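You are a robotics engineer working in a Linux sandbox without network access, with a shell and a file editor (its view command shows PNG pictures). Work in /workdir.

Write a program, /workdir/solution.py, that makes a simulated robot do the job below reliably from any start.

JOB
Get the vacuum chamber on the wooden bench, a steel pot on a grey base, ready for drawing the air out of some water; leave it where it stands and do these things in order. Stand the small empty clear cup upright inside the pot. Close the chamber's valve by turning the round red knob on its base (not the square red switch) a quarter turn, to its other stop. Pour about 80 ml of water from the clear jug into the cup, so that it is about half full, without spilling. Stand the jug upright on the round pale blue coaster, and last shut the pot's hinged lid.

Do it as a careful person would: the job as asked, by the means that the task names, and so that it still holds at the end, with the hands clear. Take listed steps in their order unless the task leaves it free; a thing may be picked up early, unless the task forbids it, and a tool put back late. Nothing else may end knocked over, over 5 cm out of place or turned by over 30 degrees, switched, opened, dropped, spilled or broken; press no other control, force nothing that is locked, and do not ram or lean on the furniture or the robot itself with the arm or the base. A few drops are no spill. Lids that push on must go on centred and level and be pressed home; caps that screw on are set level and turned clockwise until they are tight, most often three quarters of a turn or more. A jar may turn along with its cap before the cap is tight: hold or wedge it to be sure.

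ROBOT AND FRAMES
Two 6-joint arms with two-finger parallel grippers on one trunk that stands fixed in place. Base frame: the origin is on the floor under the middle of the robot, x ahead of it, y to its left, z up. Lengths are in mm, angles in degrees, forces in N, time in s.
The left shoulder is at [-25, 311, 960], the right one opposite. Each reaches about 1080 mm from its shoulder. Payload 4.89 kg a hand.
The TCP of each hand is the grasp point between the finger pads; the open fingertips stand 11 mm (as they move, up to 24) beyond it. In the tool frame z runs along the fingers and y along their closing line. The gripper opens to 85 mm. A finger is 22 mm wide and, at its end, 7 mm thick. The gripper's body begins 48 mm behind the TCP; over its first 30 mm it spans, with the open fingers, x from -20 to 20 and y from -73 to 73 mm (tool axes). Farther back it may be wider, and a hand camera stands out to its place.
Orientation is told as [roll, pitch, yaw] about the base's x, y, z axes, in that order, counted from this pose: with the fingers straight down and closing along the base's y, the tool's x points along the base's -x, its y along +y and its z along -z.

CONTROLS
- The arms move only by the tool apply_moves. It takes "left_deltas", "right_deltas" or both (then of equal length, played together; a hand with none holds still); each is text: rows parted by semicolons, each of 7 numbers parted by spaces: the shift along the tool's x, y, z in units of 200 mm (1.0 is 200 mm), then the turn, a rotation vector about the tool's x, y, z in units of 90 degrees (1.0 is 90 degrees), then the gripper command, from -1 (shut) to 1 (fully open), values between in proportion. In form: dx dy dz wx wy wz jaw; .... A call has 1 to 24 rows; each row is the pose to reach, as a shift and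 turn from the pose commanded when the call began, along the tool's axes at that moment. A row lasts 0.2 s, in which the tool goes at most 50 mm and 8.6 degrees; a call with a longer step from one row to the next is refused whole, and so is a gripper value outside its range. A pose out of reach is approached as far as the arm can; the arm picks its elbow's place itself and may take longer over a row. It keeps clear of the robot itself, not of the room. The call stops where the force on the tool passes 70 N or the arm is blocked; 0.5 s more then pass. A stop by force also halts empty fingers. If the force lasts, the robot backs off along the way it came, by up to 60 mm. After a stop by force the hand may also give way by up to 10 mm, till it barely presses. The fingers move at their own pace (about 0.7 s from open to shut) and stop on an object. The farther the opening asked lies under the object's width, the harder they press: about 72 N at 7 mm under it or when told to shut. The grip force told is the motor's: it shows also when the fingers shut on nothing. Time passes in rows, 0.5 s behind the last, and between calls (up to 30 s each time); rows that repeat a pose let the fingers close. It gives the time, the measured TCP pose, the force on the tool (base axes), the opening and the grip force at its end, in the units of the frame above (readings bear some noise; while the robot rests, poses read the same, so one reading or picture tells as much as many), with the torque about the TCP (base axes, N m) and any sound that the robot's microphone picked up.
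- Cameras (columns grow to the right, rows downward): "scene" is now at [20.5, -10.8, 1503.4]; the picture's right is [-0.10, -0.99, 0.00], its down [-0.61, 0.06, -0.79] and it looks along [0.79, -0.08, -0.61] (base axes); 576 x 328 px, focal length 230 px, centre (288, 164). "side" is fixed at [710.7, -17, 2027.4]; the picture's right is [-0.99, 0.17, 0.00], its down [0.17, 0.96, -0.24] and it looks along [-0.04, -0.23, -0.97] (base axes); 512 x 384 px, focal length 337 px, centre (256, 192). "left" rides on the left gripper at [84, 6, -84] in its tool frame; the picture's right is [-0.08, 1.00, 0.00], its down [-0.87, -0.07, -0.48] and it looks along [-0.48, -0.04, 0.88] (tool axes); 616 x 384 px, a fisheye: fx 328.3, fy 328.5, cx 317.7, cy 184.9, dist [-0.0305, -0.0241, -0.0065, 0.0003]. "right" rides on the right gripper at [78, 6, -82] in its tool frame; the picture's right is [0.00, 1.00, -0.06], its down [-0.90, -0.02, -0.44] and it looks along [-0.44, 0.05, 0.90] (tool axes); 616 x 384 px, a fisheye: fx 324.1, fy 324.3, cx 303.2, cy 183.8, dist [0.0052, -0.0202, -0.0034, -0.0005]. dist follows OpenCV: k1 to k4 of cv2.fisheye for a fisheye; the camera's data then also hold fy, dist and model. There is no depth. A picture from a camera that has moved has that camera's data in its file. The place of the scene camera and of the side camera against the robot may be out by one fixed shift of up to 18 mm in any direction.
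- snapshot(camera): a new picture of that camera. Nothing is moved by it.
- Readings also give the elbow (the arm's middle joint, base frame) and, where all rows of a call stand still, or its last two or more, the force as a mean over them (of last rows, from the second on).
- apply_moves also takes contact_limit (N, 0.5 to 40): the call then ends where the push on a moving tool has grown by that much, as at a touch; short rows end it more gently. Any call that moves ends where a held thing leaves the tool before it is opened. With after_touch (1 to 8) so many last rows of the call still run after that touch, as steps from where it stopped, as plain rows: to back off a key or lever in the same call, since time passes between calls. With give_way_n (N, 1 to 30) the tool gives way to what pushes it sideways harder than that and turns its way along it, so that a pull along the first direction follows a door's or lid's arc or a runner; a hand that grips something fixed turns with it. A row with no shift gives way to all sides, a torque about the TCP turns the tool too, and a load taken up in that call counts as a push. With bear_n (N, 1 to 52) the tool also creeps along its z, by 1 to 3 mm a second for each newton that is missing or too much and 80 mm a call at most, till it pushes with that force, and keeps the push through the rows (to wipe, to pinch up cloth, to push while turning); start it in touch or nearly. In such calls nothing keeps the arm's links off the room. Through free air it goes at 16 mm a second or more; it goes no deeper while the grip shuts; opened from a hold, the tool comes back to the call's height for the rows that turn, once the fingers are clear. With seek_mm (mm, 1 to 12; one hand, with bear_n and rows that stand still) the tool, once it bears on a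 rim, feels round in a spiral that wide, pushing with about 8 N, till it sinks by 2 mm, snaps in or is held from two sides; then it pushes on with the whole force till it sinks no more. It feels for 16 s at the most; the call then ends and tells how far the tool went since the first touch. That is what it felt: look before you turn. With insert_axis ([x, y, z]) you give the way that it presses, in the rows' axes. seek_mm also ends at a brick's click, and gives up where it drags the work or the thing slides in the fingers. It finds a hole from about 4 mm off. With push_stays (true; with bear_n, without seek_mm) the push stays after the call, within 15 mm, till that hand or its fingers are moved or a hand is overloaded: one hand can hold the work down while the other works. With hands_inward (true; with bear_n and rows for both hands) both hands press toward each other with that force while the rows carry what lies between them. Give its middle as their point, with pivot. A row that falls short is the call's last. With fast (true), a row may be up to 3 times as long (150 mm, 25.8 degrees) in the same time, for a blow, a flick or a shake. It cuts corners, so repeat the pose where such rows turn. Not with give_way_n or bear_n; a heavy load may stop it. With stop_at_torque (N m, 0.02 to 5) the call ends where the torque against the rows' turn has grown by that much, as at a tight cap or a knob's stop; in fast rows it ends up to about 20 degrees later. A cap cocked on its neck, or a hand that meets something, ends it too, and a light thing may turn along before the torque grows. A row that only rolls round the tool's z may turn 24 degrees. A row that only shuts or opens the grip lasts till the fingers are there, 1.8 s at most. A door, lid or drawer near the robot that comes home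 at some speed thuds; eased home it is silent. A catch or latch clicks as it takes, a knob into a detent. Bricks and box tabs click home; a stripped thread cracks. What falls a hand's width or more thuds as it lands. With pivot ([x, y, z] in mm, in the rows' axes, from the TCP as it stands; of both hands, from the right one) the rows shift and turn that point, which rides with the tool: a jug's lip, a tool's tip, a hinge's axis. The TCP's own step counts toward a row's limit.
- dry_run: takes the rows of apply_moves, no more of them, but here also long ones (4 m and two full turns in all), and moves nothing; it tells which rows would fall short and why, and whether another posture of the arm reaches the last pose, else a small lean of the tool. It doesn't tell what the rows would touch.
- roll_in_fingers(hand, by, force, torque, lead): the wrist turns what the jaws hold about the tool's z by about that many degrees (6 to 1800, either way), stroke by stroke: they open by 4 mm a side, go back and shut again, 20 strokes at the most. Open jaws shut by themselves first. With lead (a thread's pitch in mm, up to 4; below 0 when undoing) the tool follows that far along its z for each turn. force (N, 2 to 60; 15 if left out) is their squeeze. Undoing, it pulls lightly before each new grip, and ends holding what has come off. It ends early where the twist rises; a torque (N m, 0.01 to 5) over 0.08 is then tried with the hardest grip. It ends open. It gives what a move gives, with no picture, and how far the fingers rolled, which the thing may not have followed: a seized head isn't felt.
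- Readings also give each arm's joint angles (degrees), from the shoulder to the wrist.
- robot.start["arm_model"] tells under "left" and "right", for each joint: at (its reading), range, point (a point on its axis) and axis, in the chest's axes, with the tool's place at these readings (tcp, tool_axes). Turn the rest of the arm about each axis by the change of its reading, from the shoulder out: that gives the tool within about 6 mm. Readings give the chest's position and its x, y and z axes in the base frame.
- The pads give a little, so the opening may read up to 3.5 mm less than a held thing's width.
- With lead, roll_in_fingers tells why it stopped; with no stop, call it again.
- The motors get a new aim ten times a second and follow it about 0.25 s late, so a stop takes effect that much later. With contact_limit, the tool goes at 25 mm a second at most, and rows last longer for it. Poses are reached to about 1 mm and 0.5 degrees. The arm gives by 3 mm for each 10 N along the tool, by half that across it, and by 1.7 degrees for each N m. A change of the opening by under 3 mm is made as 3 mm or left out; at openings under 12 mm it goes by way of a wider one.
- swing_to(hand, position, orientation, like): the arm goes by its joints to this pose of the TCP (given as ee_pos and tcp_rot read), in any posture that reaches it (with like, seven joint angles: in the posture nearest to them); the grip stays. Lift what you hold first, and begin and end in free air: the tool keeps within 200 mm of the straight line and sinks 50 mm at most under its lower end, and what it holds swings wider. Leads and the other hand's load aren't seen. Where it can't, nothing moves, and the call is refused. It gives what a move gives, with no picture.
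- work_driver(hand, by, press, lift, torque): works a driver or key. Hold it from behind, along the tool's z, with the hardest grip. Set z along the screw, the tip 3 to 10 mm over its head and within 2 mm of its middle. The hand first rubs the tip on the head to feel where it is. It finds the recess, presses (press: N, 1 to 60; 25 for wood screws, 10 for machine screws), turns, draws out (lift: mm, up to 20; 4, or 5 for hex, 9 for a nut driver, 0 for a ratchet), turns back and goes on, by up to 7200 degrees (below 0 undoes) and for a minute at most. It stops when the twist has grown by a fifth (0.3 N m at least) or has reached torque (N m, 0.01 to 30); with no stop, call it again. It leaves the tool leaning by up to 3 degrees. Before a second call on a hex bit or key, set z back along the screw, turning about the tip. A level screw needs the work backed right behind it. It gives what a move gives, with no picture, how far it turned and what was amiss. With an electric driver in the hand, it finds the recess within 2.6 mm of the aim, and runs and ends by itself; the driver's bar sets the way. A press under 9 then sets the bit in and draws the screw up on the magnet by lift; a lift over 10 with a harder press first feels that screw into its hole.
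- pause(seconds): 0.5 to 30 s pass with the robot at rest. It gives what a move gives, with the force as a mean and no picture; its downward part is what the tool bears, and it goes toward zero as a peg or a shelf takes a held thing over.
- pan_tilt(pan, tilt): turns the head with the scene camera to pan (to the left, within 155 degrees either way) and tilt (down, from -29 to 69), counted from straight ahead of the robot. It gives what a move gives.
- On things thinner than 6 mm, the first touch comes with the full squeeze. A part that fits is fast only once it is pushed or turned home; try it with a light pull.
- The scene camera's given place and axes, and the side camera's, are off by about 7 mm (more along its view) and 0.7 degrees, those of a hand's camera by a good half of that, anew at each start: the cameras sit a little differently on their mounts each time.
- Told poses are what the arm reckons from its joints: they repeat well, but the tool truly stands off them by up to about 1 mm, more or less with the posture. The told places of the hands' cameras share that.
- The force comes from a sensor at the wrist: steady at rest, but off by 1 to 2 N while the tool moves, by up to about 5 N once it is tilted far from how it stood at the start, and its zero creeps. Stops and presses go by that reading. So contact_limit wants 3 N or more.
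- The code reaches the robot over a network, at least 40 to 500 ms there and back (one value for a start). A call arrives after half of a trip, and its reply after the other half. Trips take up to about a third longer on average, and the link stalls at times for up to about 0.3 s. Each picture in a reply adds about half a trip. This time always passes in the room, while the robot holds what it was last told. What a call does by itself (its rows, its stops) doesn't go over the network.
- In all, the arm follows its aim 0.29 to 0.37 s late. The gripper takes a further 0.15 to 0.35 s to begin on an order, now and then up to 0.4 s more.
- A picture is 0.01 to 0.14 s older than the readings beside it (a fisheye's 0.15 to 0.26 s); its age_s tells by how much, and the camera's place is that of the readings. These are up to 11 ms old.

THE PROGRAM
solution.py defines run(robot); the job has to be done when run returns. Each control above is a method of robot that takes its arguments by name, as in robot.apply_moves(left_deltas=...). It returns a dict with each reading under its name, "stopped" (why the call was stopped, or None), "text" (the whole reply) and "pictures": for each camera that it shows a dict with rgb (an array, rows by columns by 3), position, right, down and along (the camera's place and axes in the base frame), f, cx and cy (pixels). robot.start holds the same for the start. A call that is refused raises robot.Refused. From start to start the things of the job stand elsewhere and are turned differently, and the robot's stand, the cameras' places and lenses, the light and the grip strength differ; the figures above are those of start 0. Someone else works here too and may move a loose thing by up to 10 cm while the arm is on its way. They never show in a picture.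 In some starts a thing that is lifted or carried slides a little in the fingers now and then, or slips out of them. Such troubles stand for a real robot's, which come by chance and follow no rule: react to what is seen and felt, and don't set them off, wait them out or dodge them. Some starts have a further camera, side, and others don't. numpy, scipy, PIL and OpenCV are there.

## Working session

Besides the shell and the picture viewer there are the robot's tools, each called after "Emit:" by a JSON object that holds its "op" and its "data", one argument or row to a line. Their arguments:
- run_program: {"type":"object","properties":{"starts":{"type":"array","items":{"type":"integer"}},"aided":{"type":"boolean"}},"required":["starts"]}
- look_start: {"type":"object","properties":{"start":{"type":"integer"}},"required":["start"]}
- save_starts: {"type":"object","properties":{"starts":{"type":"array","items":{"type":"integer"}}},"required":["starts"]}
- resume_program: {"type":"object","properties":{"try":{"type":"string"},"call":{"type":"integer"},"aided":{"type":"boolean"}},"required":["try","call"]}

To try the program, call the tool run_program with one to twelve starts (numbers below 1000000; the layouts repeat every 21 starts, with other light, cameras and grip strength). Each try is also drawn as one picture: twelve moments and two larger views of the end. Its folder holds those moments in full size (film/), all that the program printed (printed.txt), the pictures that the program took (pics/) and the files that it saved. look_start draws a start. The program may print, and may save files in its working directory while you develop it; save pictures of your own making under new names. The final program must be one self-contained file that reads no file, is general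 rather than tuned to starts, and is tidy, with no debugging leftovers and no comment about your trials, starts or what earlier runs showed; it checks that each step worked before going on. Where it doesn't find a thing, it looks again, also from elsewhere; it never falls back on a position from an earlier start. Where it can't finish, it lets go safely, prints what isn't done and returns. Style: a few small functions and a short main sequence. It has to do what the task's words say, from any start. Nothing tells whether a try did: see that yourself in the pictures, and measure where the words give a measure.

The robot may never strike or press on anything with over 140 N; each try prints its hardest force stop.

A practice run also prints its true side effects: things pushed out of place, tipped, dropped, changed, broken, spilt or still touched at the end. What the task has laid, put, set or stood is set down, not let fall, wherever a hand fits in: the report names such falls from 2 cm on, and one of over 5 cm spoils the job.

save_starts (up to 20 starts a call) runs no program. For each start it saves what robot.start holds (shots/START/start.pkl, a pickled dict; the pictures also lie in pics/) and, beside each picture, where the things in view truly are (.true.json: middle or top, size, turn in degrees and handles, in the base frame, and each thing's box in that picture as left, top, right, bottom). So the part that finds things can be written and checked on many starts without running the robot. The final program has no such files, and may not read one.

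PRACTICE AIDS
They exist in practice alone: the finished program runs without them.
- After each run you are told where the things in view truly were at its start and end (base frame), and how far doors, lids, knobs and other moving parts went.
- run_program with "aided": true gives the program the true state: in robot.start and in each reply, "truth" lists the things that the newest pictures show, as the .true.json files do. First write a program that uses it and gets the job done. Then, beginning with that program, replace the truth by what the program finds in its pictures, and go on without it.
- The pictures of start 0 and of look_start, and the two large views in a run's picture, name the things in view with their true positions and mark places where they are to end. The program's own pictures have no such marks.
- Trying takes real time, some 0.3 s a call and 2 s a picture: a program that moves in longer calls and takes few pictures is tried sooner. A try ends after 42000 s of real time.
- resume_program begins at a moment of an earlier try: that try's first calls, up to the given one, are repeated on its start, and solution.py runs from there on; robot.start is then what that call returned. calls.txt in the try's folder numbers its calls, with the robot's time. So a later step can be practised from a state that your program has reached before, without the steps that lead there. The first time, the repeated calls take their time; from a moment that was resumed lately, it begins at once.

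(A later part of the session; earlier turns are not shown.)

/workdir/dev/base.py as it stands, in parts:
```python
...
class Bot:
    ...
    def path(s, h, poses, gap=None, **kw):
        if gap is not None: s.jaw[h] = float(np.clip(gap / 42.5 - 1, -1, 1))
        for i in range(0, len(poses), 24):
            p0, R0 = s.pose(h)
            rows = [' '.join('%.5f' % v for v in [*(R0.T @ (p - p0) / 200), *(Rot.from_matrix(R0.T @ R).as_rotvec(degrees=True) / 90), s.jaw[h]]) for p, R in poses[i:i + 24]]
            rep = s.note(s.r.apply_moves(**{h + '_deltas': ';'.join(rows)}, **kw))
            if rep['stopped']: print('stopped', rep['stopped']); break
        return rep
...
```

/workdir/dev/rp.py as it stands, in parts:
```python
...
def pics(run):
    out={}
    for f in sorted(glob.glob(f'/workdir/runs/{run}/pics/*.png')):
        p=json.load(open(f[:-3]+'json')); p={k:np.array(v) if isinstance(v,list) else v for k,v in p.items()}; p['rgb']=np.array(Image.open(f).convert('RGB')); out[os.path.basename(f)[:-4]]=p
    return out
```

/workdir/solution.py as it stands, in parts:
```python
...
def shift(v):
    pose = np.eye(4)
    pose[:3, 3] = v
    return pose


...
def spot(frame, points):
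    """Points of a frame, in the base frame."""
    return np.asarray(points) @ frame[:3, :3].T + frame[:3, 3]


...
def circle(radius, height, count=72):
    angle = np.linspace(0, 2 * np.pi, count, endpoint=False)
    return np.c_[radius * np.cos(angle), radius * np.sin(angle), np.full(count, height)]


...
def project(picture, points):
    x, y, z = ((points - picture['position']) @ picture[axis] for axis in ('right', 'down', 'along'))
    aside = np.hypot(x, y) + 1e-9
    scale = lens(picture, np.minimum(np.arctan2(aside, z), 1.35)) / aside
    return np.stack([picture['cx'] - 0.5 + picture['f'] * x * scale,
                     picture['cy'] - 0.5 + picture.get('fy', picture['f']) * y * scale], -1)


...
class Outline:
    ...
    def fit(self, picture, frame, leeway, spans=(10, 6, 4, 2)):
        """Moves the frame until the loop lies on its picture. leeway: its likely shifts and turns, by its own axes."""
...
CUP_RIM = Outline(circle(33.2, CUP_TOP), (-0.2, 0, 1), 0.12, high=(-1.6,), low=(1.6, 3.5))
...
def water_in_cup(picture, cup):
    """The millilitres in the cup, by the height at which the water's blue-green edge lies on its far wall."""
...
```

```bash
cd /workdir && cat src/40_hand.py; cp solution.py solution_f2.py; ls
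```

```text
# ---------------------------------------------------------------- the robot at the bench

@dataclass(eq=False)
class Thing:
    """A loose thing: how to see it, on which side of the chamber to look first, its shape, and how to handle it."""
    name: str
    find: Callable
    side: int
    top: float
    balls: np.ndarray
    weight: float = 0.0
    grip_gap: float = 0.0
    release_gap: float = OPEN
    pace: dict = None
    frame: np.ndarray = None


class Hand:
    """One arm, with its gripper and its camera. While it has a load, grip is the tool's pose in the load's frame."""

    def __init__(self, robot, name, side):
        self.robot, self.name, self.side, self.reply = robot, name, side, robot.start
        self.gap, self.camera_error = OPEN, np.zeros(3)
        self.load, self.grip, self.way_back, self.way_out = None, None, [], []
        self.rest = arm_at(side, [REST_JOINTS])[0][0]
        self.at_rest = cluster(robot_balls(side, [REST_JOINTS], self.gap))

    def reading(self, key):
        return np.array(self.reply[f'{self.name}_{key}'])

    @property
    def pose(self):
        pose = shift(self.reading('ee_pos'))
        pose[:3, :3] = Rotation.from_euler('xyz', self.reading('tcp_rot'), degrees=True).as_matrix() * [-1, 1, -1]
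        return pose

    @property
    def held_frame(self):
        return self.pose @ np.linalg.inv(self.grip)

    def joints(self, *poses):
        return joints_for(self.side, np.array(poses))

    def effort(self, goal):
        """The largest turn that a joint has to make to reach the goal."""
        return np.abs(np.diff(self.joints(self.pose, goal), axis=0)).max()

    def move(self, *way, stride=44, swivel=7.5, **limits):
        """Goes through the poses. Tells whether one of the limits ended the move; any other stop is a failure."""
        steps = stepped([self.pose, *way], stride, swivel)
        for part in np.array_split(steps, -(-len(steps) // 23)):
            rows = np.linalg.inv(self.pose) @ part
            rows = np.c_[rows[:, :3, 3] / 200, Rotation.from_matrix(rows[:, :3, :3]).as_rotvec(degrees=True) / 90]
            text = ';'.join(' '.join(f'{value:.5f}' for value in [*row, self.gap / 42.5 - 1]) for row in rows)
            self.reply = self.robot.apply_moves(**{f'{self.name}_deltas': text}, **limits)
            stopped = self.reply['stopped']
            if stopped and 'asked' in stopped:
                return True
            if stopped or between(self.pose, part[-1]) > 25:
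                raise Failed(stopped or f'the {self.name} hand fell short of its aim')
        return False

    def set_gap(self, gap):
        self.gap = gap
        self.move(self.pose)

    def holds(self):
        return self.reading('grasp_force') > 8 and self.reading('finger_gap') > max(self.gap + 1, 8)

    def picture(self):
        picture = self.robot.snapshot(camera=self.name)['pictures'][self.name]
        return {**picture, 'position': picture['position'] - self.pose[:3, :3] @ self.camera_error}

    def approach(self, thing, way_in):
        """Goes in, with a look from the first two poses. Backs out again if the thing is no longer where it was."""
        passed = []
        for pose in way_in[1:]:
            passed.append(self.pose)
            seen = thing.find(self.picture(), thing.frame, 0) if len(passed) <= 2 else thing.frame
            if seen is None or between(seen, thing.frame) > 8:
                break
            thing.frame = seen
            if self.move(seen @ pose, stride=5, swivel=4, contact_limit=6) and between(self.pose, seen @ pose) > 5:
                break
        else:
            return True
        self.move(*passed[::-1], stride=15)
        return False

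    def grasp(self, thing, way_in):
        self.set_gap(thing.grip_gap)
        self.load, self.grip = thing, np.linalg.inv(thing.frame) @ self.pose
        self.way_back, self.way_out = [thing.frame], way_in[[-2, -3]]
        if not self.holds():
            raise Failed(f'the fingers missed the {thing.name}')

    def check_load(self):
        if not self.holds():
            raise Failed(f'the {self.load.name} has left the fingers')

    def carry(self, frames, **limits):
        """Leads the load gently through the frames, and notes the way back."""
        caught = self.move(*frames @ self.grip, **self.load.pace, **limits)
        self.way_back[:0] = frames[:between(frames @ self.grip, self.pose).argmin() + 1][::-1]
        self.load.frame = self.held_frame
        self.check_load()
        if caught:
            raise Failed(f'the {self.load.name} caught on something')

    def set_down(self, frame):
        """Lowers the load to the frame until it is borne, and lets go of it."""
        if not self.move(shift(-16 * Z) @ frame @ self.grip, stride=1.6, contact_limit=self.load.weight + 5):
            raise Failed(f'nothing bears the {self.load.name} where it should stand')
        self.release(frame)

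    def release(self, frame):
        """Opens, and draws back from the load standing at the frame the way that the fingers came in."""
        load, self.load = self.load, None
        load.frame = frame
        self.set_gap(load.release_gap)
        self.move(*frame @ self.way_out, stride=5)


class Bench:
    """The robot and what it knows of the things in front of it."""

    def __init__(self, robot):
        self.robot, self.hands = robot, [Hand(robot, 'left', -1), Hand(robot, 'right', 1)]
        self.chamber, self.knob_turned, self.dry_tilt, self.filled = None, 0, DRY_TILT, False
        self.cup = Thing('cup', find_cup, -1, CUP_TOP, np.array([[0, 0, 42, 34.0]]),
                         grip_gap=60, release_gap=71, pace=dict(stride=15, swivel=5.5))
        self.jug = Thing('jug', find_jug, 1, JUG_TOP, np.r_[np.c_[circle(33, 21, 8), [15] * 8], JUG_BALLS], weight=8,
                         grip_gap=66, pace=dict(stride=5, swivel=2.6, contact_limit=18))
        self.coaster = Thing('coaster', find_coaster, 1, COASTER_TOP, np.array([[0, 0, 0, COASTER_TOP]]))

    def other(self, hand):
        return self.hands[hand is self.hands[0]]

    def obstacles(self, hand, but=None):
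        """What the hand has to keep clear of while the other one rests. It stays high over the bench's back part."""
        def at(x, y=0):
            return self.chamber @ shift([x, y, 0])

        things = [thing for thing in (self.cup, self.jug, self.coaster) if thing.frame is not None]
        back = max([110] + [(np.linalg.inv(at(0)) @ thing.frame)[0, 3] + 97 for thing in things if thing.side > 0])
        robot = [block(shift(-40 * X), 1600, radius=35), cluster(HEAD_BALL), self.other(hand).at_rest]
        room = [block(at(0), 0, 9000, 9000), block(at(960), 2000, 1000, 9000), block(at(800), 250, 1000, 9000),
                block(at(back + 500, 700), 280, 1000, 1000)]
        chamber = [block(at(-5), 50, 210, 200), block(at(0), POT_TOP, radius=POT_RADIUS, hollow=True)]
        if but != 'lid':
            chamber += [block(at(102), 305, 26, 176), block(at(102), 335, 26, 110)]
        return robot + room + chamber + [cluster(moved_balls(t.frame, t.balls)) for t in things if t is not but]

    def travel(self, hand, goal, alone=True):
        """Brings an empty hand to the goal by its joints, drawing the arm in and up as far as is needed."""
        other = self.other(hand)
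        if alone and between(other.pose, other.rest) > 10:
            self.travel(other, other.rest, alone=False)
        obstacles = self.obstacles(hand) + [cluster(robot_balls(other.side, other.joints(other.pose), other.gap))]
        hand.move(*first(routes(hand.side, hand.pose, goal, obstacles, hand.gap, slack=20), 'get there'))

    def views(self, hands, point, distances, slants, headings=COMPASS, rolls=range(-180, 180, 45)):
        """Hands and poses that see the point freely, from a direction within the slants. The easiest come first."""
        def pose(distance, heading, lean, roll):
            return shift(point) @ pointing(heading, lean) @ turn(Z, roll) @ shift(-CAMERA - distance * SIGHT)

        def cost(hand, distance, *angles):
            goal = pose(distance, *angles)
            slant = np.degrees(np.arccos(-goal[2, :3] @ SIGHT))
            if not slants[0] <= slant <= slants[1]:
                return np.inf
            line_of_sight = np.array([[*CAMERA + far * SIGHT, far / 7] for far in range(40, distance - 85, 25)])
            return (strain(hand.side, [goal], obstacles[hand], OPEN, line_of_sight)
                    + hand.effort(goal) / 500 + distance / 300 + slant / 100)

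        obstacles = {hand: self.obstacles(hand) for hand in hands}
        return [(hand, pose(*rest)) for hand, *rest in ranked(cost, hands, distances, headings, (0, 15, 30, 45), rolls)]

    def look(self, hand, pose):
        hand.gap = OPEN
        self.travel(hand, pose)
        return hand.picture()

    def sight(self, thing, frame, reach, tries=3, slant=42):
        """Looks for the thing round the frame, from one side after another. Gives its frame, or None."""
        views = self.views(self.hands, spot(frame, thing.top * Z), [350] if reach > NEAR else [210, 290], (0, slant))
        if not views:
            return None
        while (seen := thing.find(self.look(*views[0]), frame, reach)) is None:
            views = [view for view in views if between(view[1] @ shift(CAMERA), views[0][1] @ shift(CAMERA)) > 70]
            if not views or not (tries := tries - 1):
                return None
        thing.frame = seen
        return seen

    def locate(self, thing):
        """Finds a loose thing on the bench: where it was last seen, else anywhere along it."""
        places = [self.chamber @ shift([x, thing.side * y, 0]) for x, y in SEARCH_PLACES]
        if (last := thing.frame) is not None:
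            places.insert(0, shift([*last[:2, 3], self.chamber[2, 3]]) @ turn(Z, bearing(last[:, 0])))
        for place in places:
            if self.sight(thing, place, FAR, tries=1) is not None and self.sight(thing, thing.frame, NEAR) is not None:
                return
            thing.frame = last
        raise Failed(f'the {thing.name} is nowhere to be seen standing upright')

    def take(self, thing, plan):
        """Grips the thing. plan gives a hand and its way in, and perhaps more; all that is passed on."""
        for _ in range(4):
            hand, way_in, *rest = plan()
            hand.gap = OPEN
            self.travel(hand, thing.frame @ way_in[0])
            if hand.approach(thing, way_in):
                hand.grasp(thing, way_in)
                return hand, way_in, *rest
            self.locate(thing)
        raise Failed(f'the {thing.name} does not stay where it is seen')

    def put_back(self, hand):
        """Sets a load down where it is if it hangs just over the bare bench, else where it was taken."""
        stand = shift((self.chamber - hand.held_frame)[2, 3] * Z) @ hand.held_frame
        if between(stand, hand.held_frame) > 28 or hand.load is self.jug and between(stand, self.coaster.frame) < 95:
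            stand = hand.way_back[-1]
            hand.carry(np.array([*hand.way_back[:-1], shift(14 * Z) @ stand]))
        hand.set_down(stand)

    def clear_hands(self):
        """Puts back whatever is held, backs off and brings both arms to rest."""
        for hand in sorted(self.hands, key=Hand.holds) if self.chamber is not None else []:
            if hand.load and hand.holds():
                self.put_back(hand)
            elif hand.load:
                hand.release(hand.held_frame)
            elif hand.holds():
                hand.set_gap(KNOB_FREE)
            if between(hand.pose, hand.rest) > 10:
                backed = shift(40 * Z) @ hand.pose @ shift(-50 * Z)
                if strain(hand.side, [hand.pose, backed], [], hand.gap, slack=5) < np.inf:
                    hand.move(backed, stride=20)
                self.travel(hand, hand.rest, alone=False)
dev
pics
runs
shots
solution.py
solution_f1.py
solution_f2.py
src
src_handle_v1
src_v3
src_v4
src_watcher_v2
start0
```

Emit:
{"op": "run_program", "data": {
  "starts": [1019,1020,1021,1022,1023,1024,1025,1026,1027,1028,1029,1030],
  "aided": false
}}

```text
start 1019: the program ran to its end; ended at 516 s after 183 calls; force stops 0; side effects: none; picture: runs/031_start1019/film.png
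truly, at the start (base frame, mm): mixing cup middle [1010.0, -236.0, 840.0], turned 128.0 degrees; vacuum chamber pot top [830.0, 121.0, 860.0], turned -50.0 degrees; vacuum chamber vent valve dial middle [782.0, -8.0, 829.0], turned to 90.0 degrees (shut 0.0, open 90.0); water jug middle [491.0, 416.0, 888.0], turned 44.0 degrees; resin coaster middle [644.0, 205.0, 808.0], turned -45.0 degrees; vacuum chamber lid middle [906.0, 185.0, 1053.0], turned to 94.8 degrees (shut 0.0, open 95.0)
truly, at the end (base frame, mm): mixing cup middle [841.0, 127.0, 896.0], turned 129.0 degrees; vacuum chamber pot top [829.0, 122.0, 860.0], turned -51.0 degrees; vacuum chamber vent valve dial middle [779.0, -6.0, 829.0], turned to 0.0 degrees (shut 0.0, open 90.0); water jug middle [663.0, 199.0, 896.0], turned -29.0 degrees; resin coaster middle [644.0, 205.0, 808.0], turned -45.0 degrees; vacuum chamber lid middle [827.0, 121.0, 963.0], turned to -0.0 degrees (shut 0.0, open 95.0)
truly, parts that move: vacuum chamber vent valve dial turns from 0 (shut) to 90 (open) degrees: 90 at the start, -0 to 90 on the way, 0 at the end; vacuum chamber lid turns from 0 (shut) to 95 (open) degrees: 94.8 at the start, -0 to 94.9 on the way, -0 at the end; vacuum chamber pump switch turns from 0 (shut) to 44 (open) degrees: -0 at the start, -0 to -0 on the way, -0 at the end; vacuum chamber gauge needle turns from 0 (shut) to 245 (open) degrees: -0 at the start, -0 to -0 on the way, -0 at the end; switch opener lever turns from 60 (shut) to 0 (open) degrees: 60 at the start, 60 to 60 on the way, 60 at the end; test keyboard control key slides from 0 (shut) to 4 (open) mm: -0 at the start, -0 to -0 on the way, -0 at the end; test keyboard system key slides from 0 (shut) to 4 (open) mm: -0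 at the start, -0 to -0 on the way, -0 at the end; test keyboard alt key slides from 0 (shut) to 4 (open) mm: -0 at the start, -0 to -0 on the way, -0 at the end
The cup holds about 79 ml.
All done.

start 1020: the program ran to its end; ended at 497 s after 177 calls; force stops 0; side effects: none; picture: runs/031_start1020/film.png
truly, at the start (base frame, mm): mixing cup middle [972.0, -44.0, 826.0], turned -125.0 degrees; vacuum chamber pot top [808.0, 148.0, 847.0], turned -47.0 degrees; vacuum chamber vent valve dial middle [767.0, 17.0, 816.0], turned to 90.0 degrees (shut 0.0, open 90.0); water jug middle [447.0, 443.0, 875.0], turned 135.0 degrees; resin coaster middle [635.0, 273.0, 795.0], turned -159.0 degrees; vacuum chamber lid middle [880.0, 216.0, 1040.0], turned to 95.0 degrees (shut 0.0, open 95.0)
truly, at the end (base frame, mm): mixing cup middle [821.0, 155.0, 882.0], turned -125.0 degrees; vacuum chamber pot top [808.0, 148.0, 847.0], turned -47.0 degrees; vacuum chamber vent valve dial middle [766.0, 17.0, 816.0], turned to 0.0 degrees (shut 0.0, open 90.0); water jug middle [646.0, 257.0, 883.0], turned -58.0 degrees; resin coaster middle [635.0, 273.0, 795.0], turned -159.0 degrees; vacuum chamber lid middle [806.0, 147.0, 949.0], turned to -0.0 degrees (shut 0.0, open 95.0)
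truly, parts that move: vacuum chamber vent valve dial turns from 0 (shut) to 90 (open) degrees: 90 at the start, -0 to 90 on the way, 0 at the end; vacuum chamber lid turns from 0 (shut) to 95 (open) degrees: 95 at the start, -0 to 95 on the way, -0 at the end; vacuum chamber pump switch turns from 0 (shut) to 44 (open) degrees: -0 at the start, -0 to -0 on the way, -0 at the end; vacuum chamber gauge needle turns from 0 (shut) to 245 (open) degrees: -0 at the start, -0 to -0 on the way, -0 at the end; switch opener lever turns from 60 (shut) to 0 (open) degrees: 60 at the start, 60 to 60 on the way, 60 at the end; test keyboard control key slides from 0 (shut) to 4 (open) mm: -0 at the start, -0 to -0 on the way, -0 at the end; hot-swap board test button slides from 0 (shut) to 2 (open) mm: -0 at the start, -0 to -0 on the way, -0 at the end
The cup holds about 81 ml.
All done.

start 1021: the program ran to its end; ended at 437 s after 146 calls; force stops 0; side effects: none; picture: runs/031_start1021/film.png
truly, at the start (base frame, mm): mixing cup middle [446.0, -516.0, 828.0], turned -138.0 degrees; vacuum chamber pot top [584.0, -92.0, 849.0], turned -92.0 degrees; vacuum chamber vent valve dial middle [461.0, -155.0, 818.0], turned to 90.0 degrees (shut 0.0, open 90.0); water jug middle [615.0, 408.0, 877.0], turned 62.0 degrees; resin coaster middle [492.0, 136.0, 797.0], turned 169.0 degrees; vacuum chamber lid middle [683.0, -96.0, 1042.0], turned to 95.0 degrees (shut 0.0, open 95.0)
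truly, at the end (base frame, mm): mixing cup middle [585.0, -92.0, 884.0], turned -138.0 degrees; vacuum chamber pot top [585.0, -92.0, 849.0], turned -92.0 degrees; vacuum chamber vent valve dial middle [462.0, -155.0, 818.0], turned to 0.0 degrees (shut 0.0, open 90.0); water jug middle [511.0, 132.0, 885.0], turned -11.0 degrees; resin coaster middle [492.0, 136.0, 797.0], turned 169.0 degrees; vacuum chamber lid middle [583.0, -92.0, 951.0], turned to -0.0 degrees (shut 0.0, open 95.0)
truly, parts that move: vacuum chamber vent valve dial turns from 0 (shut) to 90 (open) degrees: 90 at the start, -0 to 90 on the way, 0 at the end; vacuum chamber lid turns from 0 (shut) to 95 (open) degrees: 95 at the start, -0 to 95 on the way, -0 at the end; vacuum chamber pump switch turns from 0 (shut) to 44 (open) degrees: -0 at the start, -0 to -0 on the way, -0 at the end; switch opener lever turns from 60 (shut) to 0 (open) degrees: 60 at the start, 60 to 60 on the way, 60 at the end; test keyboard space key slides from 0 (shut) to 4 (open) mm: -0 at the start, -0 to -0 on the way, -0 at the end; test keyboard control key slides from 0 (shut) to 4 (open) mm: -0 at the start, -0 to -0 on the way, -0 at the end; test keyboard system key slides from 0 (shut) to 4 (open) mm: -0 at the start, -0 to -0 on the way, -0 at the end; test keyboard shift key slides from 0 (shut) to 4 (open) mm: -0 at the start, -0 to -0 on the way, -0 at the end
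The cup holds about 79 ml.
All done.

start 1022: the program ran to its end; ended at 608 s after 216 calls; force stops 0; side effects: none; picture: runs/031_start1022/film.png
truly, at the start (base frame, mm): mixing cup middle [489.0, -429.0, 831.0], turned 15.0 degrees; vacuum chamber pot top [373.0, 2.0, 851.0], turned -88.0 degrees; vacuum chamber vent valve dial middle [255.0, -70.0, 820.0], turned to 90.0 degrees (shut 0.0, open 90.0); water jug middle [384.0, 423.0, 879.0], turned 93.0 degrees; resin coaster middle [256.0, 233.0, 799.0], turned -178.0 degrees; vacuum chamber lid middle [472.0, 5.0, 1044.0], turned to 95.0 degrees (shut 0.0, open 95.0); switch opener lever middle [541.0, 388.0, 1011.0], turned to 60.0 degrees (shut 60.0, open 0.0)
truly, at the end (base frame, mm): mixing cup middle [372.0, 3.0, 887.0], turned 15.0 degrees; vacuum chamber pot top [373.0, 3.0, 851.0], turned -89.0 degrees; vacuum chamber vent valve dial middle [254.0, -68.0, 820.0], turned to 0.0 degrees (shut 0.0, open 90.0); water jug middle [242.0, 222.0, 887.0], turned -136.0 degrees; resin coaster middle [256.0, 233.0, 799.0], turned -178.0 degrees; vacuum chamber lid middle [370.0, 3.0, 954.0], turned to -0.0 degrees (shut 0.0, open 95.0); switch opener lever middle [541.0, 388.0, 1011.0], turned to 60.0 degrees (shut 60.0, open 0.0)
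truly, parts that move: vacuum chamber vent valve dial turns from 0 (shut) to 90 (open) degrees: 90 at the start, -0 to 90 on the way, 0 at the end; vacuum chamber lid turns from 0 (shut) to 95 (open) degrees: 95 at the start, -0 to 95 on the way, -0 at the end; switch opener lever turns from 60 (shut) to 0 (open) degrees: 60 at the start, 60 to 60 on the way, 60 at the end; vacuum chamber pump switch turns from 0 (shut) to 44 (open) degrees: -0 at the start, -0 to -0 on the way, -0 at the end; switch force tester probe slides from 0 (shut) to 46 (open) mm: 0 at the start, 0 to 0 on the way, 0 at the end; printed case brass insert slides from 0 (shut) to 4 (open) mm: 0 at the start, 0 to 0 on the way, 0 at the end; test keyboard control key slides from 0 (shut) to 4 (open) mm: -0 at the start, -0 to -0 on the way, -0 at the end; test keyboard system key slides from 0 (shut) to 4 (open) mm: -0 at the start, -0 to -0 on the way, -0 at the end
The cup holds about 79 ml.
All done.

start 1023: the program ran to its end; ended at 494 s after 163 calls; force stops 0; side effects: none; picture: runs/031_start1023/film.png
truly, at the start (base frame, mm): mixing cup middle [694.0, 196.0, 843.0], turned 115.0 degrees; vacuum chamber pot top [503.0, 424.0, 864.0], turned -51.0 degrees; vacuum chamber vent valve dial middle [453.0, 296.0, 833.0], turned to 90.0 degrees (shut 0.0, open 90.0); water jug middle [149.0, 742.0, 892.0], turned 8.0 degrees; resin coaster middle [333.0, 551.0, 812.0], turned -107.0 degrees; vacuum chamber lid middle [579.0, 487.0, 1057.0], turned to 95.0 degrees (shut 0.0, open 95.0)
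truly, at the end (base frame, mm): mixing cup middle [505.0, 430.0, 899.0], turned 118.0 degrees; vacuum chamber pot top [502.0, 425.0, 864.0], turned -51.0 degrees; vacuum chamber vent valve dial middle [452.0, 296.0, 833.0], turned to 0.0 degrees (shut 0.0, open 90.0); water jug middle [317.0, 540.0, 900.0], turned -145.0 degrees; resin coaster middle [333.0, 551.0, 812.0], turned -107.0 degrees; vacuum chamber lid middle [500.0, 423.0, 966.0], turned to -0.0 degrees (shut 0.0, open 95.0)
truly, parts that move: vacuum chamber vent valve dial turns from 0 (shut) to 90 (open) degrees: 90 at the start, -0 to 90 on the way, 0 at the end; vacuum chamber lid turns from 0 (shut) to 95 (open) degrees: 95 at the start, -0 to 95 on the way, -0 at the end; vacuum chamber pump switch turns from 0 (shut) to 44 (open) degrees: -0 at the start, -0 to -0 on the way, -0 at the end; test keyboard shift key slides from 0 (shut) to 4 (open) mm: -0 at the start, -0 to -0 on the way, -0 at the end; switch opener lever turns from 60 (shut) to 0 (open) degrees: 60 at the start, 60 to 60 on the way, 60 at the end; hot-swap board test button slides from 0 (shut) to 2 (open) mm: -0 at the start, -0 to -0 on the way, -0 at the end; switch force tester probe slides from 0 (shut) to 46 (open) mm: 0 at the start, 0 to 0 on the way, 0 at the end; test keyboard space key slides from 0 (shut) to 4 (open) mm: -0 at the start, -0 to -0 on the way, -0 at the end
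The cup holds about 83 ml.
All done.

start 1024: the program ran to its end; ended at 413 s after 147 calls; force stops 0; side effects: none; picture: runs/031_start1024/film.png
truly, at the start (base frame, mm): mixing cup middle [516.0, -378.0, 835.0], turned -97.0 degrees; vacuum chamber pot top [597.0, 63.0, 856.0], turned -89.0 degrees; vacuum chamber vent valve dial middle [478.0, -8.0, 825.0], turned to 90.0 degrees (shut 0.0, open 90.0); water jug middle [496.0, 424.0, 884.0], turned 13.0 degrees; resin coaster middle [487.0, 242.0, 804.0], turned -106.0 degrees; vacuum chamber lid middle [691.0, 65.0, 1049.0], turned to 92.3 degrees (shut 0.0, open 95.0); vacuum chamber pump switch middle [474.0, 129.0, 821.0], turned to -0.0 degrees (shut 0.0, open 44.0)
truly, at the end (base frame, mm): mixing cup middle [597.0, 63.0, 891.0], turned -98.0 degrees; vacuum chamber pot top [597.0, 63.0, 856.0], turned -89.0 degrees; vacuum chamber vent valve dial middle [478.0, -7.0, 825.0], turned to 0.0 degrees (shut 0.0, open 90.0); water jug middle [506.0, 240.0, 892.0], turned -4.0 degrees; resin coaster middle [487.0, 242.0, 804.0], turned -106.0 degrees; vacuum chamber lid middle [594.0, 63.0, 958.0], turned to -0.0 degrees (shut 0.0, open 95.0)
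truly, parts that move: vacuum chamber vent valve dial turns from 0 (shut) to 90 (open) degrees: 90 at the start, -0 to 90 on the way, 0 at the end; vacuum chamber lid turns from 0 (shut) to 95 (open) degrees: 92.3 at the start, -0 to 92.4 on the way, -0 at the end; vacuum chamber pump switch turns from 0 (shut) to 44 (open) degrees: -0 at the start, -0 to -0 on the way, -0 at the end; switch opener lever turns from 60 (shut) to 0 (open) degrees: 60 at the start, 60 to 60 on the way, 60 at the end; test keyboard control key slides from 0 (shut) to 4 (open) mm: -0 at the start, -0 to -0 on the way, -0 at the end; test keyboard system key slides from 0 (shut) to 4 (open) mm: -0 at the start, -0 to -0 on the way, -0 at the end; test keyboard shift key slides from 0 (shut) to 4 (open) mm: -0 at the start, -0 to -0 on the way, -0 at the end; test keyboard alt key slides from 0 (shut) to 4 (open) mm: -0 at the start, -0 to -0 on the way, -0 at the end
The cup holds about 83 ml.
All done.

start 1025: the program ran to its end; ended at 466 s after 164 calls; force stops 0; side effects: none; picture: runs/031_start1025/film.png
truly, at the start (base frame, mm): mixing cup middle [296.0, -387.0, 826.0], turned -27.0 degrees; vacuum chamber pot top [384.0, 30.0, 847.0], turned -88.0 degrees; vacuum chamber vent valve dial middle [266.0, -43.0, 816.0], turned to 90.0 degrees (shut 0.0, open 90.0); water jug middle [306.0, 488.0, 875.0], turned 88.0 degrees; resin coaster middle [277.0, 240.0, 795.0], turned -153.0 degrees; vacuum chamber lid middle [483.0, 34.0, 1040.0], turned to 95.0 degrees (shut 0.0, open 95.0); switch opener lever middle [564.0, 388.0, 1007.0], turned to 60.0 degrees (shut 60.0, open 0.0); vacuum chamber middle [376.0, 29.0, 868.0], turned -88.0 degrees
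truly, at the end (base frame, mm): mixing cup middle [382.0, 30.0, 882.0], turned 18.0 degrees; vacuum chamber pot top [384.0, 30.0, 847.0], turned -88.0 degrees; vacuum chamber vent valve dial middle [266.0, -42.0, 816.0], turned to 0.0 degrees (shut 0.0, open 90.0); water jug middle [260.0, 248.0, 883.0], turned 160.0 degrees; resin coaster middle [277.0, 240.0, 795.0], turned -153.0 degrees; vacuum chamber lid middle [381.0, 30.0, 949.0], turned to -0.0 degrees (shut 0.0, open 95.0); switch opener lever middle [564.0, 388.0, 1007.0], turned to 60.0 degrees (shut 60.0, open 0.0)
truly, parts that move: vacuum chamber vent valve dial turns from 0 (shut) to 90 (open) degrees: 90 at the start, 0 to 90 on the way, 0 at the end; vacuum chamber lid turns from 0 (shut) to 95 (open) degrees: 95 at the start, -0 to 95 on the way, -0 at the end; switch opener lever turns from 60 (shut) to 0 (open) degrees: 60 at the start, 60 to 60 on the way, 60 at the end; vacuum chamber pump switch turns from 0 (shut) to 44 (open) degrees: -0 at the start, -0 to -0 on the way, -0 at the end; test keyboard control key slides from 0 (shut) to 4 (open) mm: -0 at the start, -0 to -0 on the way, -0 at the end; test keyboard system key slides from 0 (shut) to 4 (open) mm: -0 at the start, -0 to -0 on the way, -0 at the end; test keyboard shift key slides from 0 (shut) to 4 (open) mm: -0 at the start, -0 to -0 on the way, -0 at the end; test keyboard alt key slides from 0 (shut) to 4 (open) mm: -0 at the start, -0 to -0 on the way, -0 at the end
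The cup holds about 77 ml.
All done.

start 1026: the program ran to its end; ended at 427 s after 146 calls; force stops 0; side effects: none; picture: runs/031_start1026/film.png
truly, at the start (base frame, mm): mixing cup middle [639.0, -362.0, 842.0], turned 1.0 degrees; vacuum chamber pot top [762.0, 60.0, 862.0], turned -91.0 degrees; vacuum chamber vent valve dial middle [641.0, -6.0, 831.0], turned to 90.0 degrees (shut 0.0, open 90.0); water jug middle [687.0, 431.0, 890.0], turned -125.0 degrees; resin coaster middle [657.0, 225.0, 810.0], turned 101.0 degrees; vacuum chamber lid middle [852.0, 58.0, 1056.0], turned to 89.0 degrees (shut 0.0, open 95.0)
truly, at the end (base frame, mm): mixing cup middle [761.0, 60.0, 898.0], turned 0.0 degrees; vacuum chamber pot top [762.0, 61.0, 862.0], turned -92.0 degrees; vacuum chamber vent valve dial middle [640.0, -3.0, 831.0], turned to 0.0 degrees (shut 0.0, open 90.0); water jug middle [666.0, 209.0, 898.0], turned -61.0 degrees; resin coaster middle [657.0, 225.0, 810.0], turned 101.0 degrees; vacuum chamber lid middle [760.0, 61.0, 965.0], turned to -0.0 degrees (shut 0.0, open 95.0)
truly, parts that move: vacuum chamber vent valve dial turns from 0 (shut) to 90 (open) degrees: 90 at the start, -0 to 90 on the way, 0 at the end; vacuum chamber lid turns from 0 (shut) to 95 (open) degrees: 89 at the start, -0 to 89 on the way, -0 at the end; vacuum chamber pump switch turns from 0 (shut) to 44 (open) degrees: -0 at the start, -0 to -0 on the way, -0 at the end; switch opener lever turns from 60 (shut) to 0 (open) degrees: 60 at the start, 60 to 60 on the way, 60 at the end; test keyboard control key slides from 0 (shut) to 4 (open) mm: -0 at the start, -0 to -0 on the way, -0 at the end; test keyboard shift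 key slides from 0 (shut) to 4 (open) mm: -0 at the start, -0 to -0 on the way, -0 at the end; test keyboard caps key slides from 0 (shut) to 4 (open) mm: -0 at the start, -0 to -0 on the way, -0 at the end; test keyboard tab key slides from 0 (shut) to 4 (open) mm: -0 at the start, -0 to -0 on the way, -0 at the end
The cup holds about 83 ml.
All done.

start 1027: the program ran to its end; ended at 426 s after 136 calls; force stops 0; side effects: none; picture: runs/031_start1027/film.png
truly, at the start (base frame, mm): mixing cup middle [811.0, -302.0, 843.0], turned -173.0 degrees; vacuum chamber pot top [792.0, -19.0, 864.0], turned -88.0 degrees; vacuum chamber vent valve dial middle [674.0, -91.0, 833.0], turned to 90.0 degrees (shut 0.0, open 90.0); water jug middle [799.0, 395.0, 892.0], turned 97.0 degrees; resin coaster middle [678.0, 213.0, 812.0], turned -148.0 degrees; vacuum chamber lid middle [884.0, -15.0, 1057.0], turned to 90.7 degrees (shut 0.0, open 95.0)
truly, at the end (base frame, mm): mixing cup middle [790.0, -18.0, 899.0], turned -174.0 degrees; vacuum chamber pot top [791.0, -18.0, 864.0], turned -88.0 degrees; vacuum chamber vent valve dial middle [674.0, -90.0, 833.0], turned to 0.0 degrees (shut 0.0, open 90.0); water jug middle [676.0, 234.0, 900.0], turned 102.0 degrees; resin coaster middle [678.0, 213.0, 812.0], turned -148.0 degrees; vacuum chamber lid middle [789.0, -18.0, 966.0], turned to -0.0 degrees (shut 0.0, open 95.0)
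truly, parts that move: vacuum chamber vent valve dial turns from 0 (shut) to 90 (open) degrees: 90 at the start, -0 to 90 on the way, 0 at the end; vacuum chamber lid turns from 0 (shut) to 95 (open) degrees: 90.7 at the start, -0 to 90.7 on the way, -0 at the end; vacuum chamber pump switch turns from 0 (shut) to 44 (open) degrees: -0 at the start, -0 to -0 on the way, -0 at the end; brass tip cleaner wool slides from 0 (shut) to 9 (open) mm: -0 at the start, -0 to -0 on the way, -0 at the end; switch opener lever turns from 60 (shut) to 0 (open) degrees: 60 at the start, 60 to 60 on the way, 60 at the end; test keyboard control key slides from 0 (shut) to 4 (open) mm: -0 at the start, -0 to -0 on the way, -0 at the end; test keyboard system key slides from 0 (shut) to 4 (open) mm: -0 at the start, -0 to -0 on the way, -0 at the end; test keyboard alt key slides from 0 (shut) to 4 (open) mm: -0 at the start, -0 to -0 on the way, -0 at the end
The cup holds about 76 ml.
All done.

start 1028: the program ran to its end; ended at 443 s after 155 calls; force stops 0; side effects: none; picture: runs/031_start1028/film.png
truly, at the start (base frame, mm): mixing cup middle [526.0, -296.0, 841.0], turned -43.0 degrees; vacuum chamber pot top [541.0, 17.0, 862.0], turned -90.0 degrees; vacuum chamber vent valve dial middle [421.0, -51.0, 831.0], turned to 90.0 degrees (shut 0.0, open 90.0); water jug middle [485.0, 478.0, 890.0], turned 135.0 degrees; resin coaster middle [434.0, 197.0, 810.0], turned -109.0 degrees; vacuum chamber lid middle [640.0, 17.0, 1055.0], turned to 95.0 degrees (shut 0.0, open 95.0)
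truly, at the end (base frame, mm): mixing cup middle [541.0, 17.0, 897.0], turned -41.0 degrees; vacuum chamber pot top [542.0, 18.0, 862.0], turned -90.0 degrees; vacuum chamber vent valve dial middle [422.0, -50.0, 831.0], turned to 0.0 degrees (shut 0.0, open 90.0); water jug middle [452.0, 188.0, 898.0], turned -11.0 degrees; resin coaster middle [434.0, 197.0, 810.0], turned -109.0 degrees; vacuum chamber lid middle [540.0, 18.0, 964.0], turned to -0.0 degrees (shut 0.0, open 95.0)
truly, parts that move: vacuum chamber vent valve dial turns from 0 (shut) to 90 (open) degrees: 90 at the start, -0 to 90 on the way, 0 at the end; vacuum chamber lid turns from 0 (shut) to 95 (open) degrees: 95 at the start, -0 to 95 on the way, -0 at the end; vacuum chamber pump switch turns from 0 (shut) to 44 (open) degrees: -0 at the start, -0 to -0 on the way, -0 at the end; brass tip cleaner wool slides from 0 (shut) to 9 (open) mm: -0 at the start, -0 to -0 on the way, -0 at the end; switch opener lever turns from 60 (shut) to 0 (open) degrees: 60 at the start, 60 to 60 on the way, 60 at the end; test keyboard shift key slides from 0 (shut) to 4 (open) mm: -0 at the start, -0 to -0 on the way, -0 at the end; keyboard case first screw turns from 0 (shut) to 720 (open) degrees: -0 at the start, -0 to -0 on the way, -0 at the end; test keyboard space key slides from 0 (shut) to 4 (open) mm: -0 at the start, -0 to -0 on the way, -0 at the end
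The cup holds about 83 ml.
All done.

start 1029: the program ran to its end; ended at 424 s after 143 calls; force stops 0; side effects: none; picture: runs/031_start1029/film.png
truly, at the start (base frame, mm): mixing cup middle [718.0, -675.0, 837.0], turned -37.0 degrees; vacuum chamber pot top [780.0, -223.0, 858.0], turned -91.0 degrees; vacuum chamber vent valve dial middle [659.0, -288.0, 827.0], turned to 90.0 degrees (shut 0.0, open 90.0); water jug middle [756.0, 139.0, 886.0], turned 168.0 degrees; resin coaster middle [682.0, -49.0, 806.0], turned -96.0 degrees; vacuum chamber lid middle [879.0, -225.0, 1050.0], turned to 95.0 degrees (shut 0.0, open 95.0)
truly, at the end (base frame, mm): mixing cup middle [778.0, -219.0, 893.0], turned -34.0 degrees; vacuum chamber pot top [780.0, -222.0, 858.0], turned -91.0 degrees; vacuum chamber vent valve dial middle [659.0, -287.0, 827.0], turned to 0.0 degrees (shut 0.0, open 90.0); water jug middle [664.0, -59.0, 894.0], turned -136.0 degrees; resin coaster middle [687.0, -47.0, 806.0], turned -97.0 degrees; vacuum chamber lid middle [778.0, -222.0, 960.0], turned to -0.0 degrees (shut 0.0, open 95.0)
truly, parts that move: vacuum chamber vent valve dial turns from 0 (shut) to 90 (open) degrees: 90 at the start, -0 to 90 on the way, 0 at the end; vacuum chamber lid turns from 0 (shut) to 95 (open) degrees: 95 at the start, -0 to 95 on the way, -0 at the end; vacuum chamber pump switch turns from 0 (shut) to 44 (open) degrees: -0 at the start, -0 to -0 on the way, -0 at the end; vacuum chamber gauge needle turns from 0 (shut) to 245 (open) degrees: -0 at the start, -0 to -0 on the way, -0 at the end; switch opener lever turns from 60 (shut) to 0 (open) degrees: 60 at the start, 60 to 60 on the way, 60 at the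 end; test keyboard control key slides from 0 (shut) to 4 (open) mm: -0 at the start, -0 to -0 on the way, -0 at the end; test keyboard system key slides from 0 (shut) to 4 (open) mm: -0 at the start, -0 to -0 on the way, -0 at the end; test keyboard alt key slides from 0 (shut) to 4 (open) mm: -0 at the start, -0 to -0 on the way, -0 at the end
The cup holds about 82 ml.
All done.

start 1030: the program ran to its end; ended at 450 s after 144 calls; force stops 0; side effects: none; picture: runs/031_start1030/film.png
truly, at the start (base frame, mm): mixing cup middle [682.0, -344.0, 844.0], turned -102.0 degrees; vacuum chamber pot top [743.0, -194.0, 865.0], turned -88.0 degrees; vacuum chamber vent valve dial middle [625.0, -265.0, 834.0], turned to 90.0 degrees (shut 0.0, open 90.0); water jug middle [648.0, 294.0, 893.0], turned -178.0 degrees; resin coaster middle [633.0, 25.0, 813.0], turned 106.0 degrees; vacuum chamber lid middle [842.0, -191.0, 1058.0], turned to 95.0 degrees (shut 0.0, open 95.0)
truly, at the end (base frame, mm): mixing cup middle [741.0, -193.0, 900.0], turned -148.0 degrees; vacuum chamber pot top [743.0, -193.0, 865.0], turned -89.0 degrees; vacuum chamber vent valve dial middle [625.0, -264.0, 834.0], turned to 0.0 degrees (shut 0.0, open 90.0); water jug middle [634.0, 6.0, 901.0], turned -98.0 degrees; resin coaster middle [633.0, 25.0, 813.0], turned 106.0 degrees; vacuum chamber lid middle [741.0, -193.0, 967.0], turned to -0.0 degrees (shut 0.0, open 95.0)
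truly, parts that move: vacuum chamber vent valve dial turns from 0 (shut) to 90 (open) degrees: 90 at the start, -0 to 90 on the way, 0 at the end; vacuum chamber lid turns from 0 (shut) to 95 (open) degrees: 95 at the start, -0 to 95 on the way, -0 at the end; vacuum chamber pump switch turns from 0 (shut) to 44 (open) degrees: -0 at the start, -0 to -0 on the way, -0 at the end; switch opener lever turns from 60 (shut) to 0 (open) degrees: 60 at the start, 60 to 60 on the way, 60 at the end; test keyboard control key slides from 0 (shut) to 4 (open) mm: -0 at the start, -0 to -0 on the way, -0 at the end; test keyboard system key slides from 0 (shut) to 4 (open) mm: -0 at the start, -0 to -0 on the way, -0 at the end; test keyboard alt key slides from 0 (shut) to 4 (open) mm: -0 at the start, -0 to -0 on the way, -0 at the end; keyboard case first screw turns from 0 (shut) to 720 (open) degrees: -0 at the start, -0 to -0 on the way, -0 at the end
The cup holds about 76 ml.
All done.
```

View /workdir/runs/031_start1029/film.png

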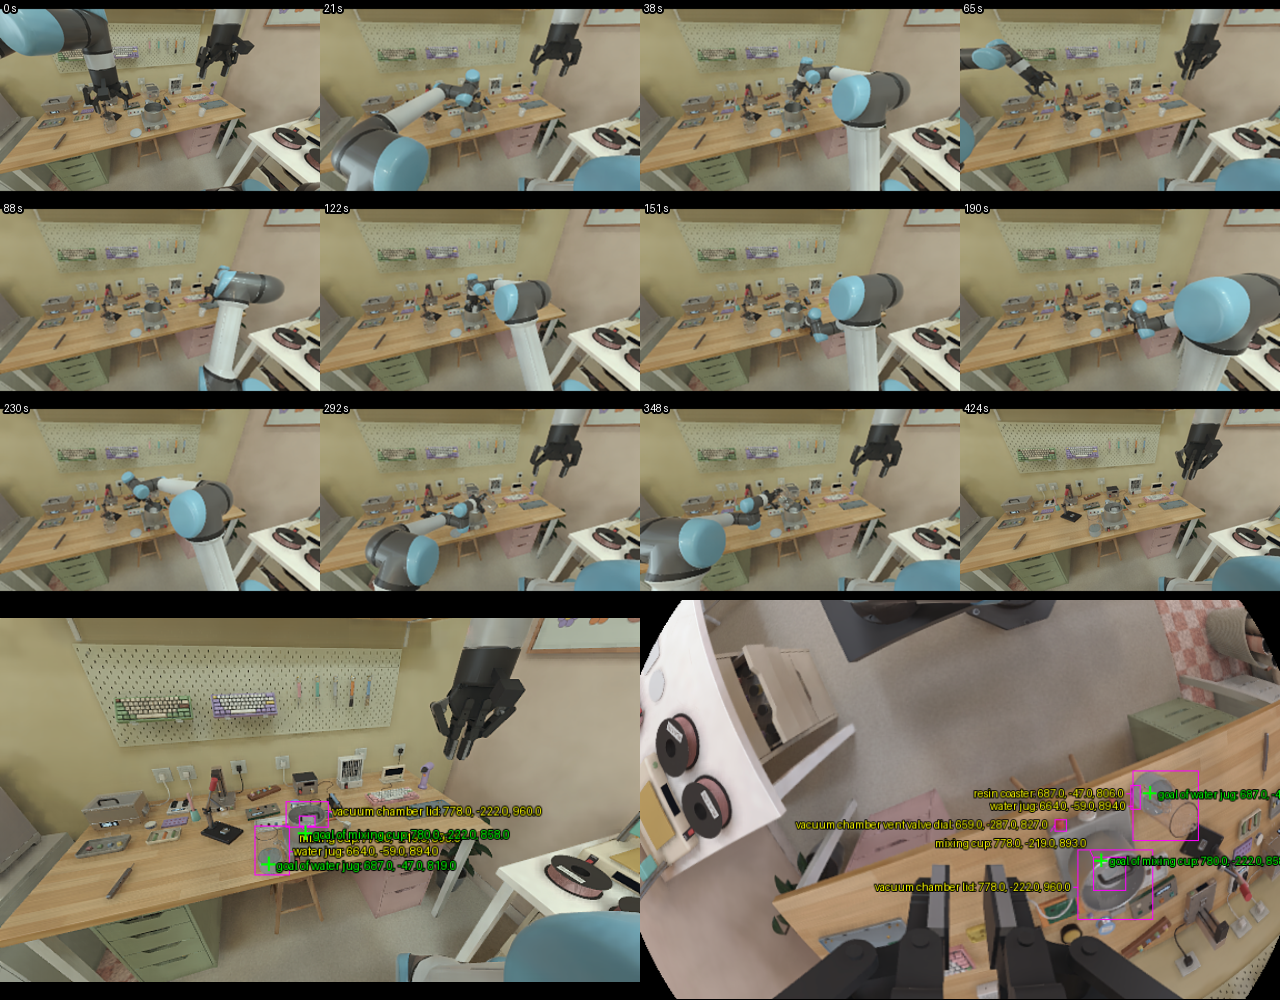

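```bash
cd /workdir; ls runs/031_start1029 runs/031_start1029/pics runs/031_start1029/film; cat dev/rp.py; cut -c1-150 runs/031_start1029/calls.txt | sed -n 70,143p
```

```text
runs/031_start1029:
calls.txt
film
film.png
pics
printed.txt
solution.py

runs/031_start1029/film:
00_0s.png
01_21s.png
02_38s.png
03_65s.png
04_88s.png
05_122s.png
06_151s.png
07_190s.png
08_230s.png
09_292s.png
10_348s.png
11_424s.png

runs/031_start1029/pics:
000_left.json
000_left.png
000_right.json
000_right.png
000_scene.json
000_scene.png
000_side.json
000_side.png
001_scene.json
001_scene.png
005_left.json
005_left.png
009_left.json
009_left.png
012_left.json
012_left.png
018_right.json
018_right.png
021_right.json
021_right.png
025_right.json
025_right.png
035_left.json
035_left.png
038_left.json
038_left.png
042_right.json
042_right.png
045_right.json
045_right.png
049_right.json
049_right.png
052_right.json
052_right.png
065_right.json
065_right.png
070_right.json
070_right.png
098_right.json
098_right.png
101_right.json
101_right.png
104_left.json
104_left.png
107_left.json
107_left.png
111_right.json
111_right.png
114_left.json
114_left.png
117_left.json
117_left.png
131_left.json
131_left.png
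138_left.json
138_left.png
145_left.json
145_left.png
152_left.json
152_left.png
169_right.json
169_right.png
171_right.json
171_right.png
import json,glob,os,numpy as np
from PIL import Image
def pics(run):
    out={}
    for f in sorted(glob.glob(f'/workdir/runs/{run}/pics/*.png')):
        p=json.load(open(f[:-3]+'json')); p={k:np.array(v) if isinstance(v,list) else v for k,v in p.items()}; p['rgb']=np.array(Image.open(f).convert('RGB')); out[os.path.basename(f)[:-4]]=p
    return out
70 186.5 s apply_moves
71 188.5 s apply_moves
72 190.0 s apply_moves
73 195.3 s apply_moves
74 195.4 s snapshot
75 202.4 s apply_moves
76 202.5 s snapshot
77 208.4 s apply_moves
78 212.1 s apply_moves
79 212.2 s snapshot
80 218.8 s apply_moves
81 218.8 s snapshot
82 225.4 s apply_moves
83 230.3 s apply_moves
84 230.4 s snapshot
85 236.5 s apply_moves
86 240.8 s apply_moves
87 240.8 s snapshot
88 244.2 s apply_moves
89 244.2 s snapshot
90 248.6 s apply_moves
91 252.7 s apply_moves
92 253.6 s apply_moves
93 255.1 s apply_moves
94 260.6 s apply_moves
95 266.0 s apply_moves
96 271.1 s apply_moves
97 276.2 s apply_moves
98 281.4 s apply_moves
99 286.5 s apply_moves
100 289.4 s apply_moves
101 289.5 s snapshot
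102 292.4 s apply_moves
103 295.2 s apply_moves
104 298.2 s pause
105 300.9 s apply_moves
106 303.8 s apply_moves
107 303.9 s snapshot
108 306.8 s apply_moves
109 309.8 s apply_moves
110 312.9 s pause
111 315.8 s apply_moves
112 318.5 s apply_moves
113 318.5 s snapshot
114 321.3 s apply_moves
115 325.4 s apply_moves
116 328.4 s pause
117 331.5 s apply_moves
118 334.4 s apply_moves
119 334.5 s snapshot
120 337.6 s apply_moves
121 342.7 s apply_moves
122 347.9 s apply_moves
123 353.0 s apply_moves
124 357.9 s apply_moves
125 362.8 s apply_moves
126 367.8 s apply_moves
127 370.1 s apply_moves
128 371.4 s apply_moves
129 377.0 s apply_moves
130 382.2 s apply_moves
131 386.1 s apply_moves
132 389.4 s apply_moves
133 389.4 s snapshot
134 396.4 s apply_moves
135 396.4 s snapshot
136 401.8 s apply_moves
137 404.3 s apply_moves
138 409.0 s apply_moves
139 413.5 s apply_moves
140 416.8 s apply_moves
141 418.9 s apply_moves
142 420.6 s apply_moves
143 424.0 s apply_moves
```

```bash
cd /workdir && cat > dev/v31.py <<'EOF'
import sys; sys.path[:0]=['/workdir','/workdir/dev']
from solution import *
from rp import pics
from PIL import Image, ImageDraw
cups={1019:(841,127,896),1020:(821,155,882),1021:(585,-92,884),1022:(372,3,887),1023:(505,430,899),1024:(597,63,891),1025:(382,30,882),1026:(761,60,898),1027:(790,-18,899),1028:(541,17,897),1029:(778,-219,893),1030:(741,-193,900)}
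coas={1019:(644,205,808),1020:(635,273,795),1021:(492,136,797),1022:(256,233,799),1023:(333,551,812),1024:(487,242,804),1025:(277,240,795),1026:(657,225,810),1027:(678,213,812),1028:(434,197,810),1029:(687,-47,806),1030:(633,25,813)}
jugs={1019:(663,199,-29),1020:(646,257,-58),1021:(511,132,-11),1022:(242,222,-136),1023:(317,540,-145),1024:(506,240,-4),1025:(260,248,160),1026:(666,209,-61),1027:(676,234,102),1028:(452,188,-11),1029:(664,-59,-136),1030:(634,6,-98)}
A=Image.new('RGB',(4*330,3*330)); B=A.copy()
for i,s in enumerate(cups):
    P=list(pics(f'031_start{s}').items())
    name,p=P[-3]
    cup=shift(np.array(cups[s])-[0,0,35])
    try: ml=water_in_cup(p,cup)
    except Failed as e: ml=-1
    cup=CUP_RIM.fit(p,cup,[5,5,0,0,0,0],spans=(5,3,2))
    c=project(p,spot(cup,[0,0,45])); r=55
    im=Image.fromarray(p['rgb']).transform((330,330),Image.EXTENT,(c[0]-r+.5,c[1]-r+.5,c[0]+r+.5,c[1]+r+.5),Image.BICUBIC)
    d=ImageDraw.Draw(im)
    for q in (project(p,spot(cup,circle(27.2,38,24)))-c+r)*3: d.ellipse([q[0]-1,q[1]-1,q[0]+1,q[1]+1],fill='red')
    d.text((4,4),f'{s} {name} {ml:.0f} ml',fill='yellow'); A.paste(im,(i%4*330,i//4*330))
    name,p=P[-2]
    c=project(p,np.array(coas[s])+[0,0,60.]); r=110
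    im=Image.fromarray(p['rgb']).transform((330,330),Image.EXTENT,(c[0]-r,c[1]-r,c[0]+r,c[1]+r),Image.BICUBIC)
    ImageDraw.Draw(im).text((4,4),f'{s} {name}',fill='yellow'); B.paste(im,(i%4*330,i//4*330))
    x,y,a=jugs[s]; ax=np.array([x,y])-19.5*np.array([np.cos(np.radians(a)),np.sin(np.radians(a))])
    print(s,round(ml),'jug axis off coaster',np.linalg.norm(ax-coas[s][:2]).round(1))
A.save('pics/v31_cups.png');B.save('pics/v31_jugs.png')
EOF
python3 dev/v31.py
```

```text
1019 77 jug axis off coaster 4.0
1020 81 jug axis off coaster 0.9
1021 75 jug axis off coaster 0.3
1022 -1 jug axis off coaster 2.5
1023 -1 jug axis off coaster 0.2
1024 83 jug axis off coaster 0.8
1025 77 jug axis off coaster 1.9
1026 83 jug axis off coaster 1.1
1027 79 jug axis off coaster 2.8
1028 80 jug axis off coaster 5.4
1029 82 jug axis off coaster 9.1
1030 73 jug axis off coaster 3.7
```

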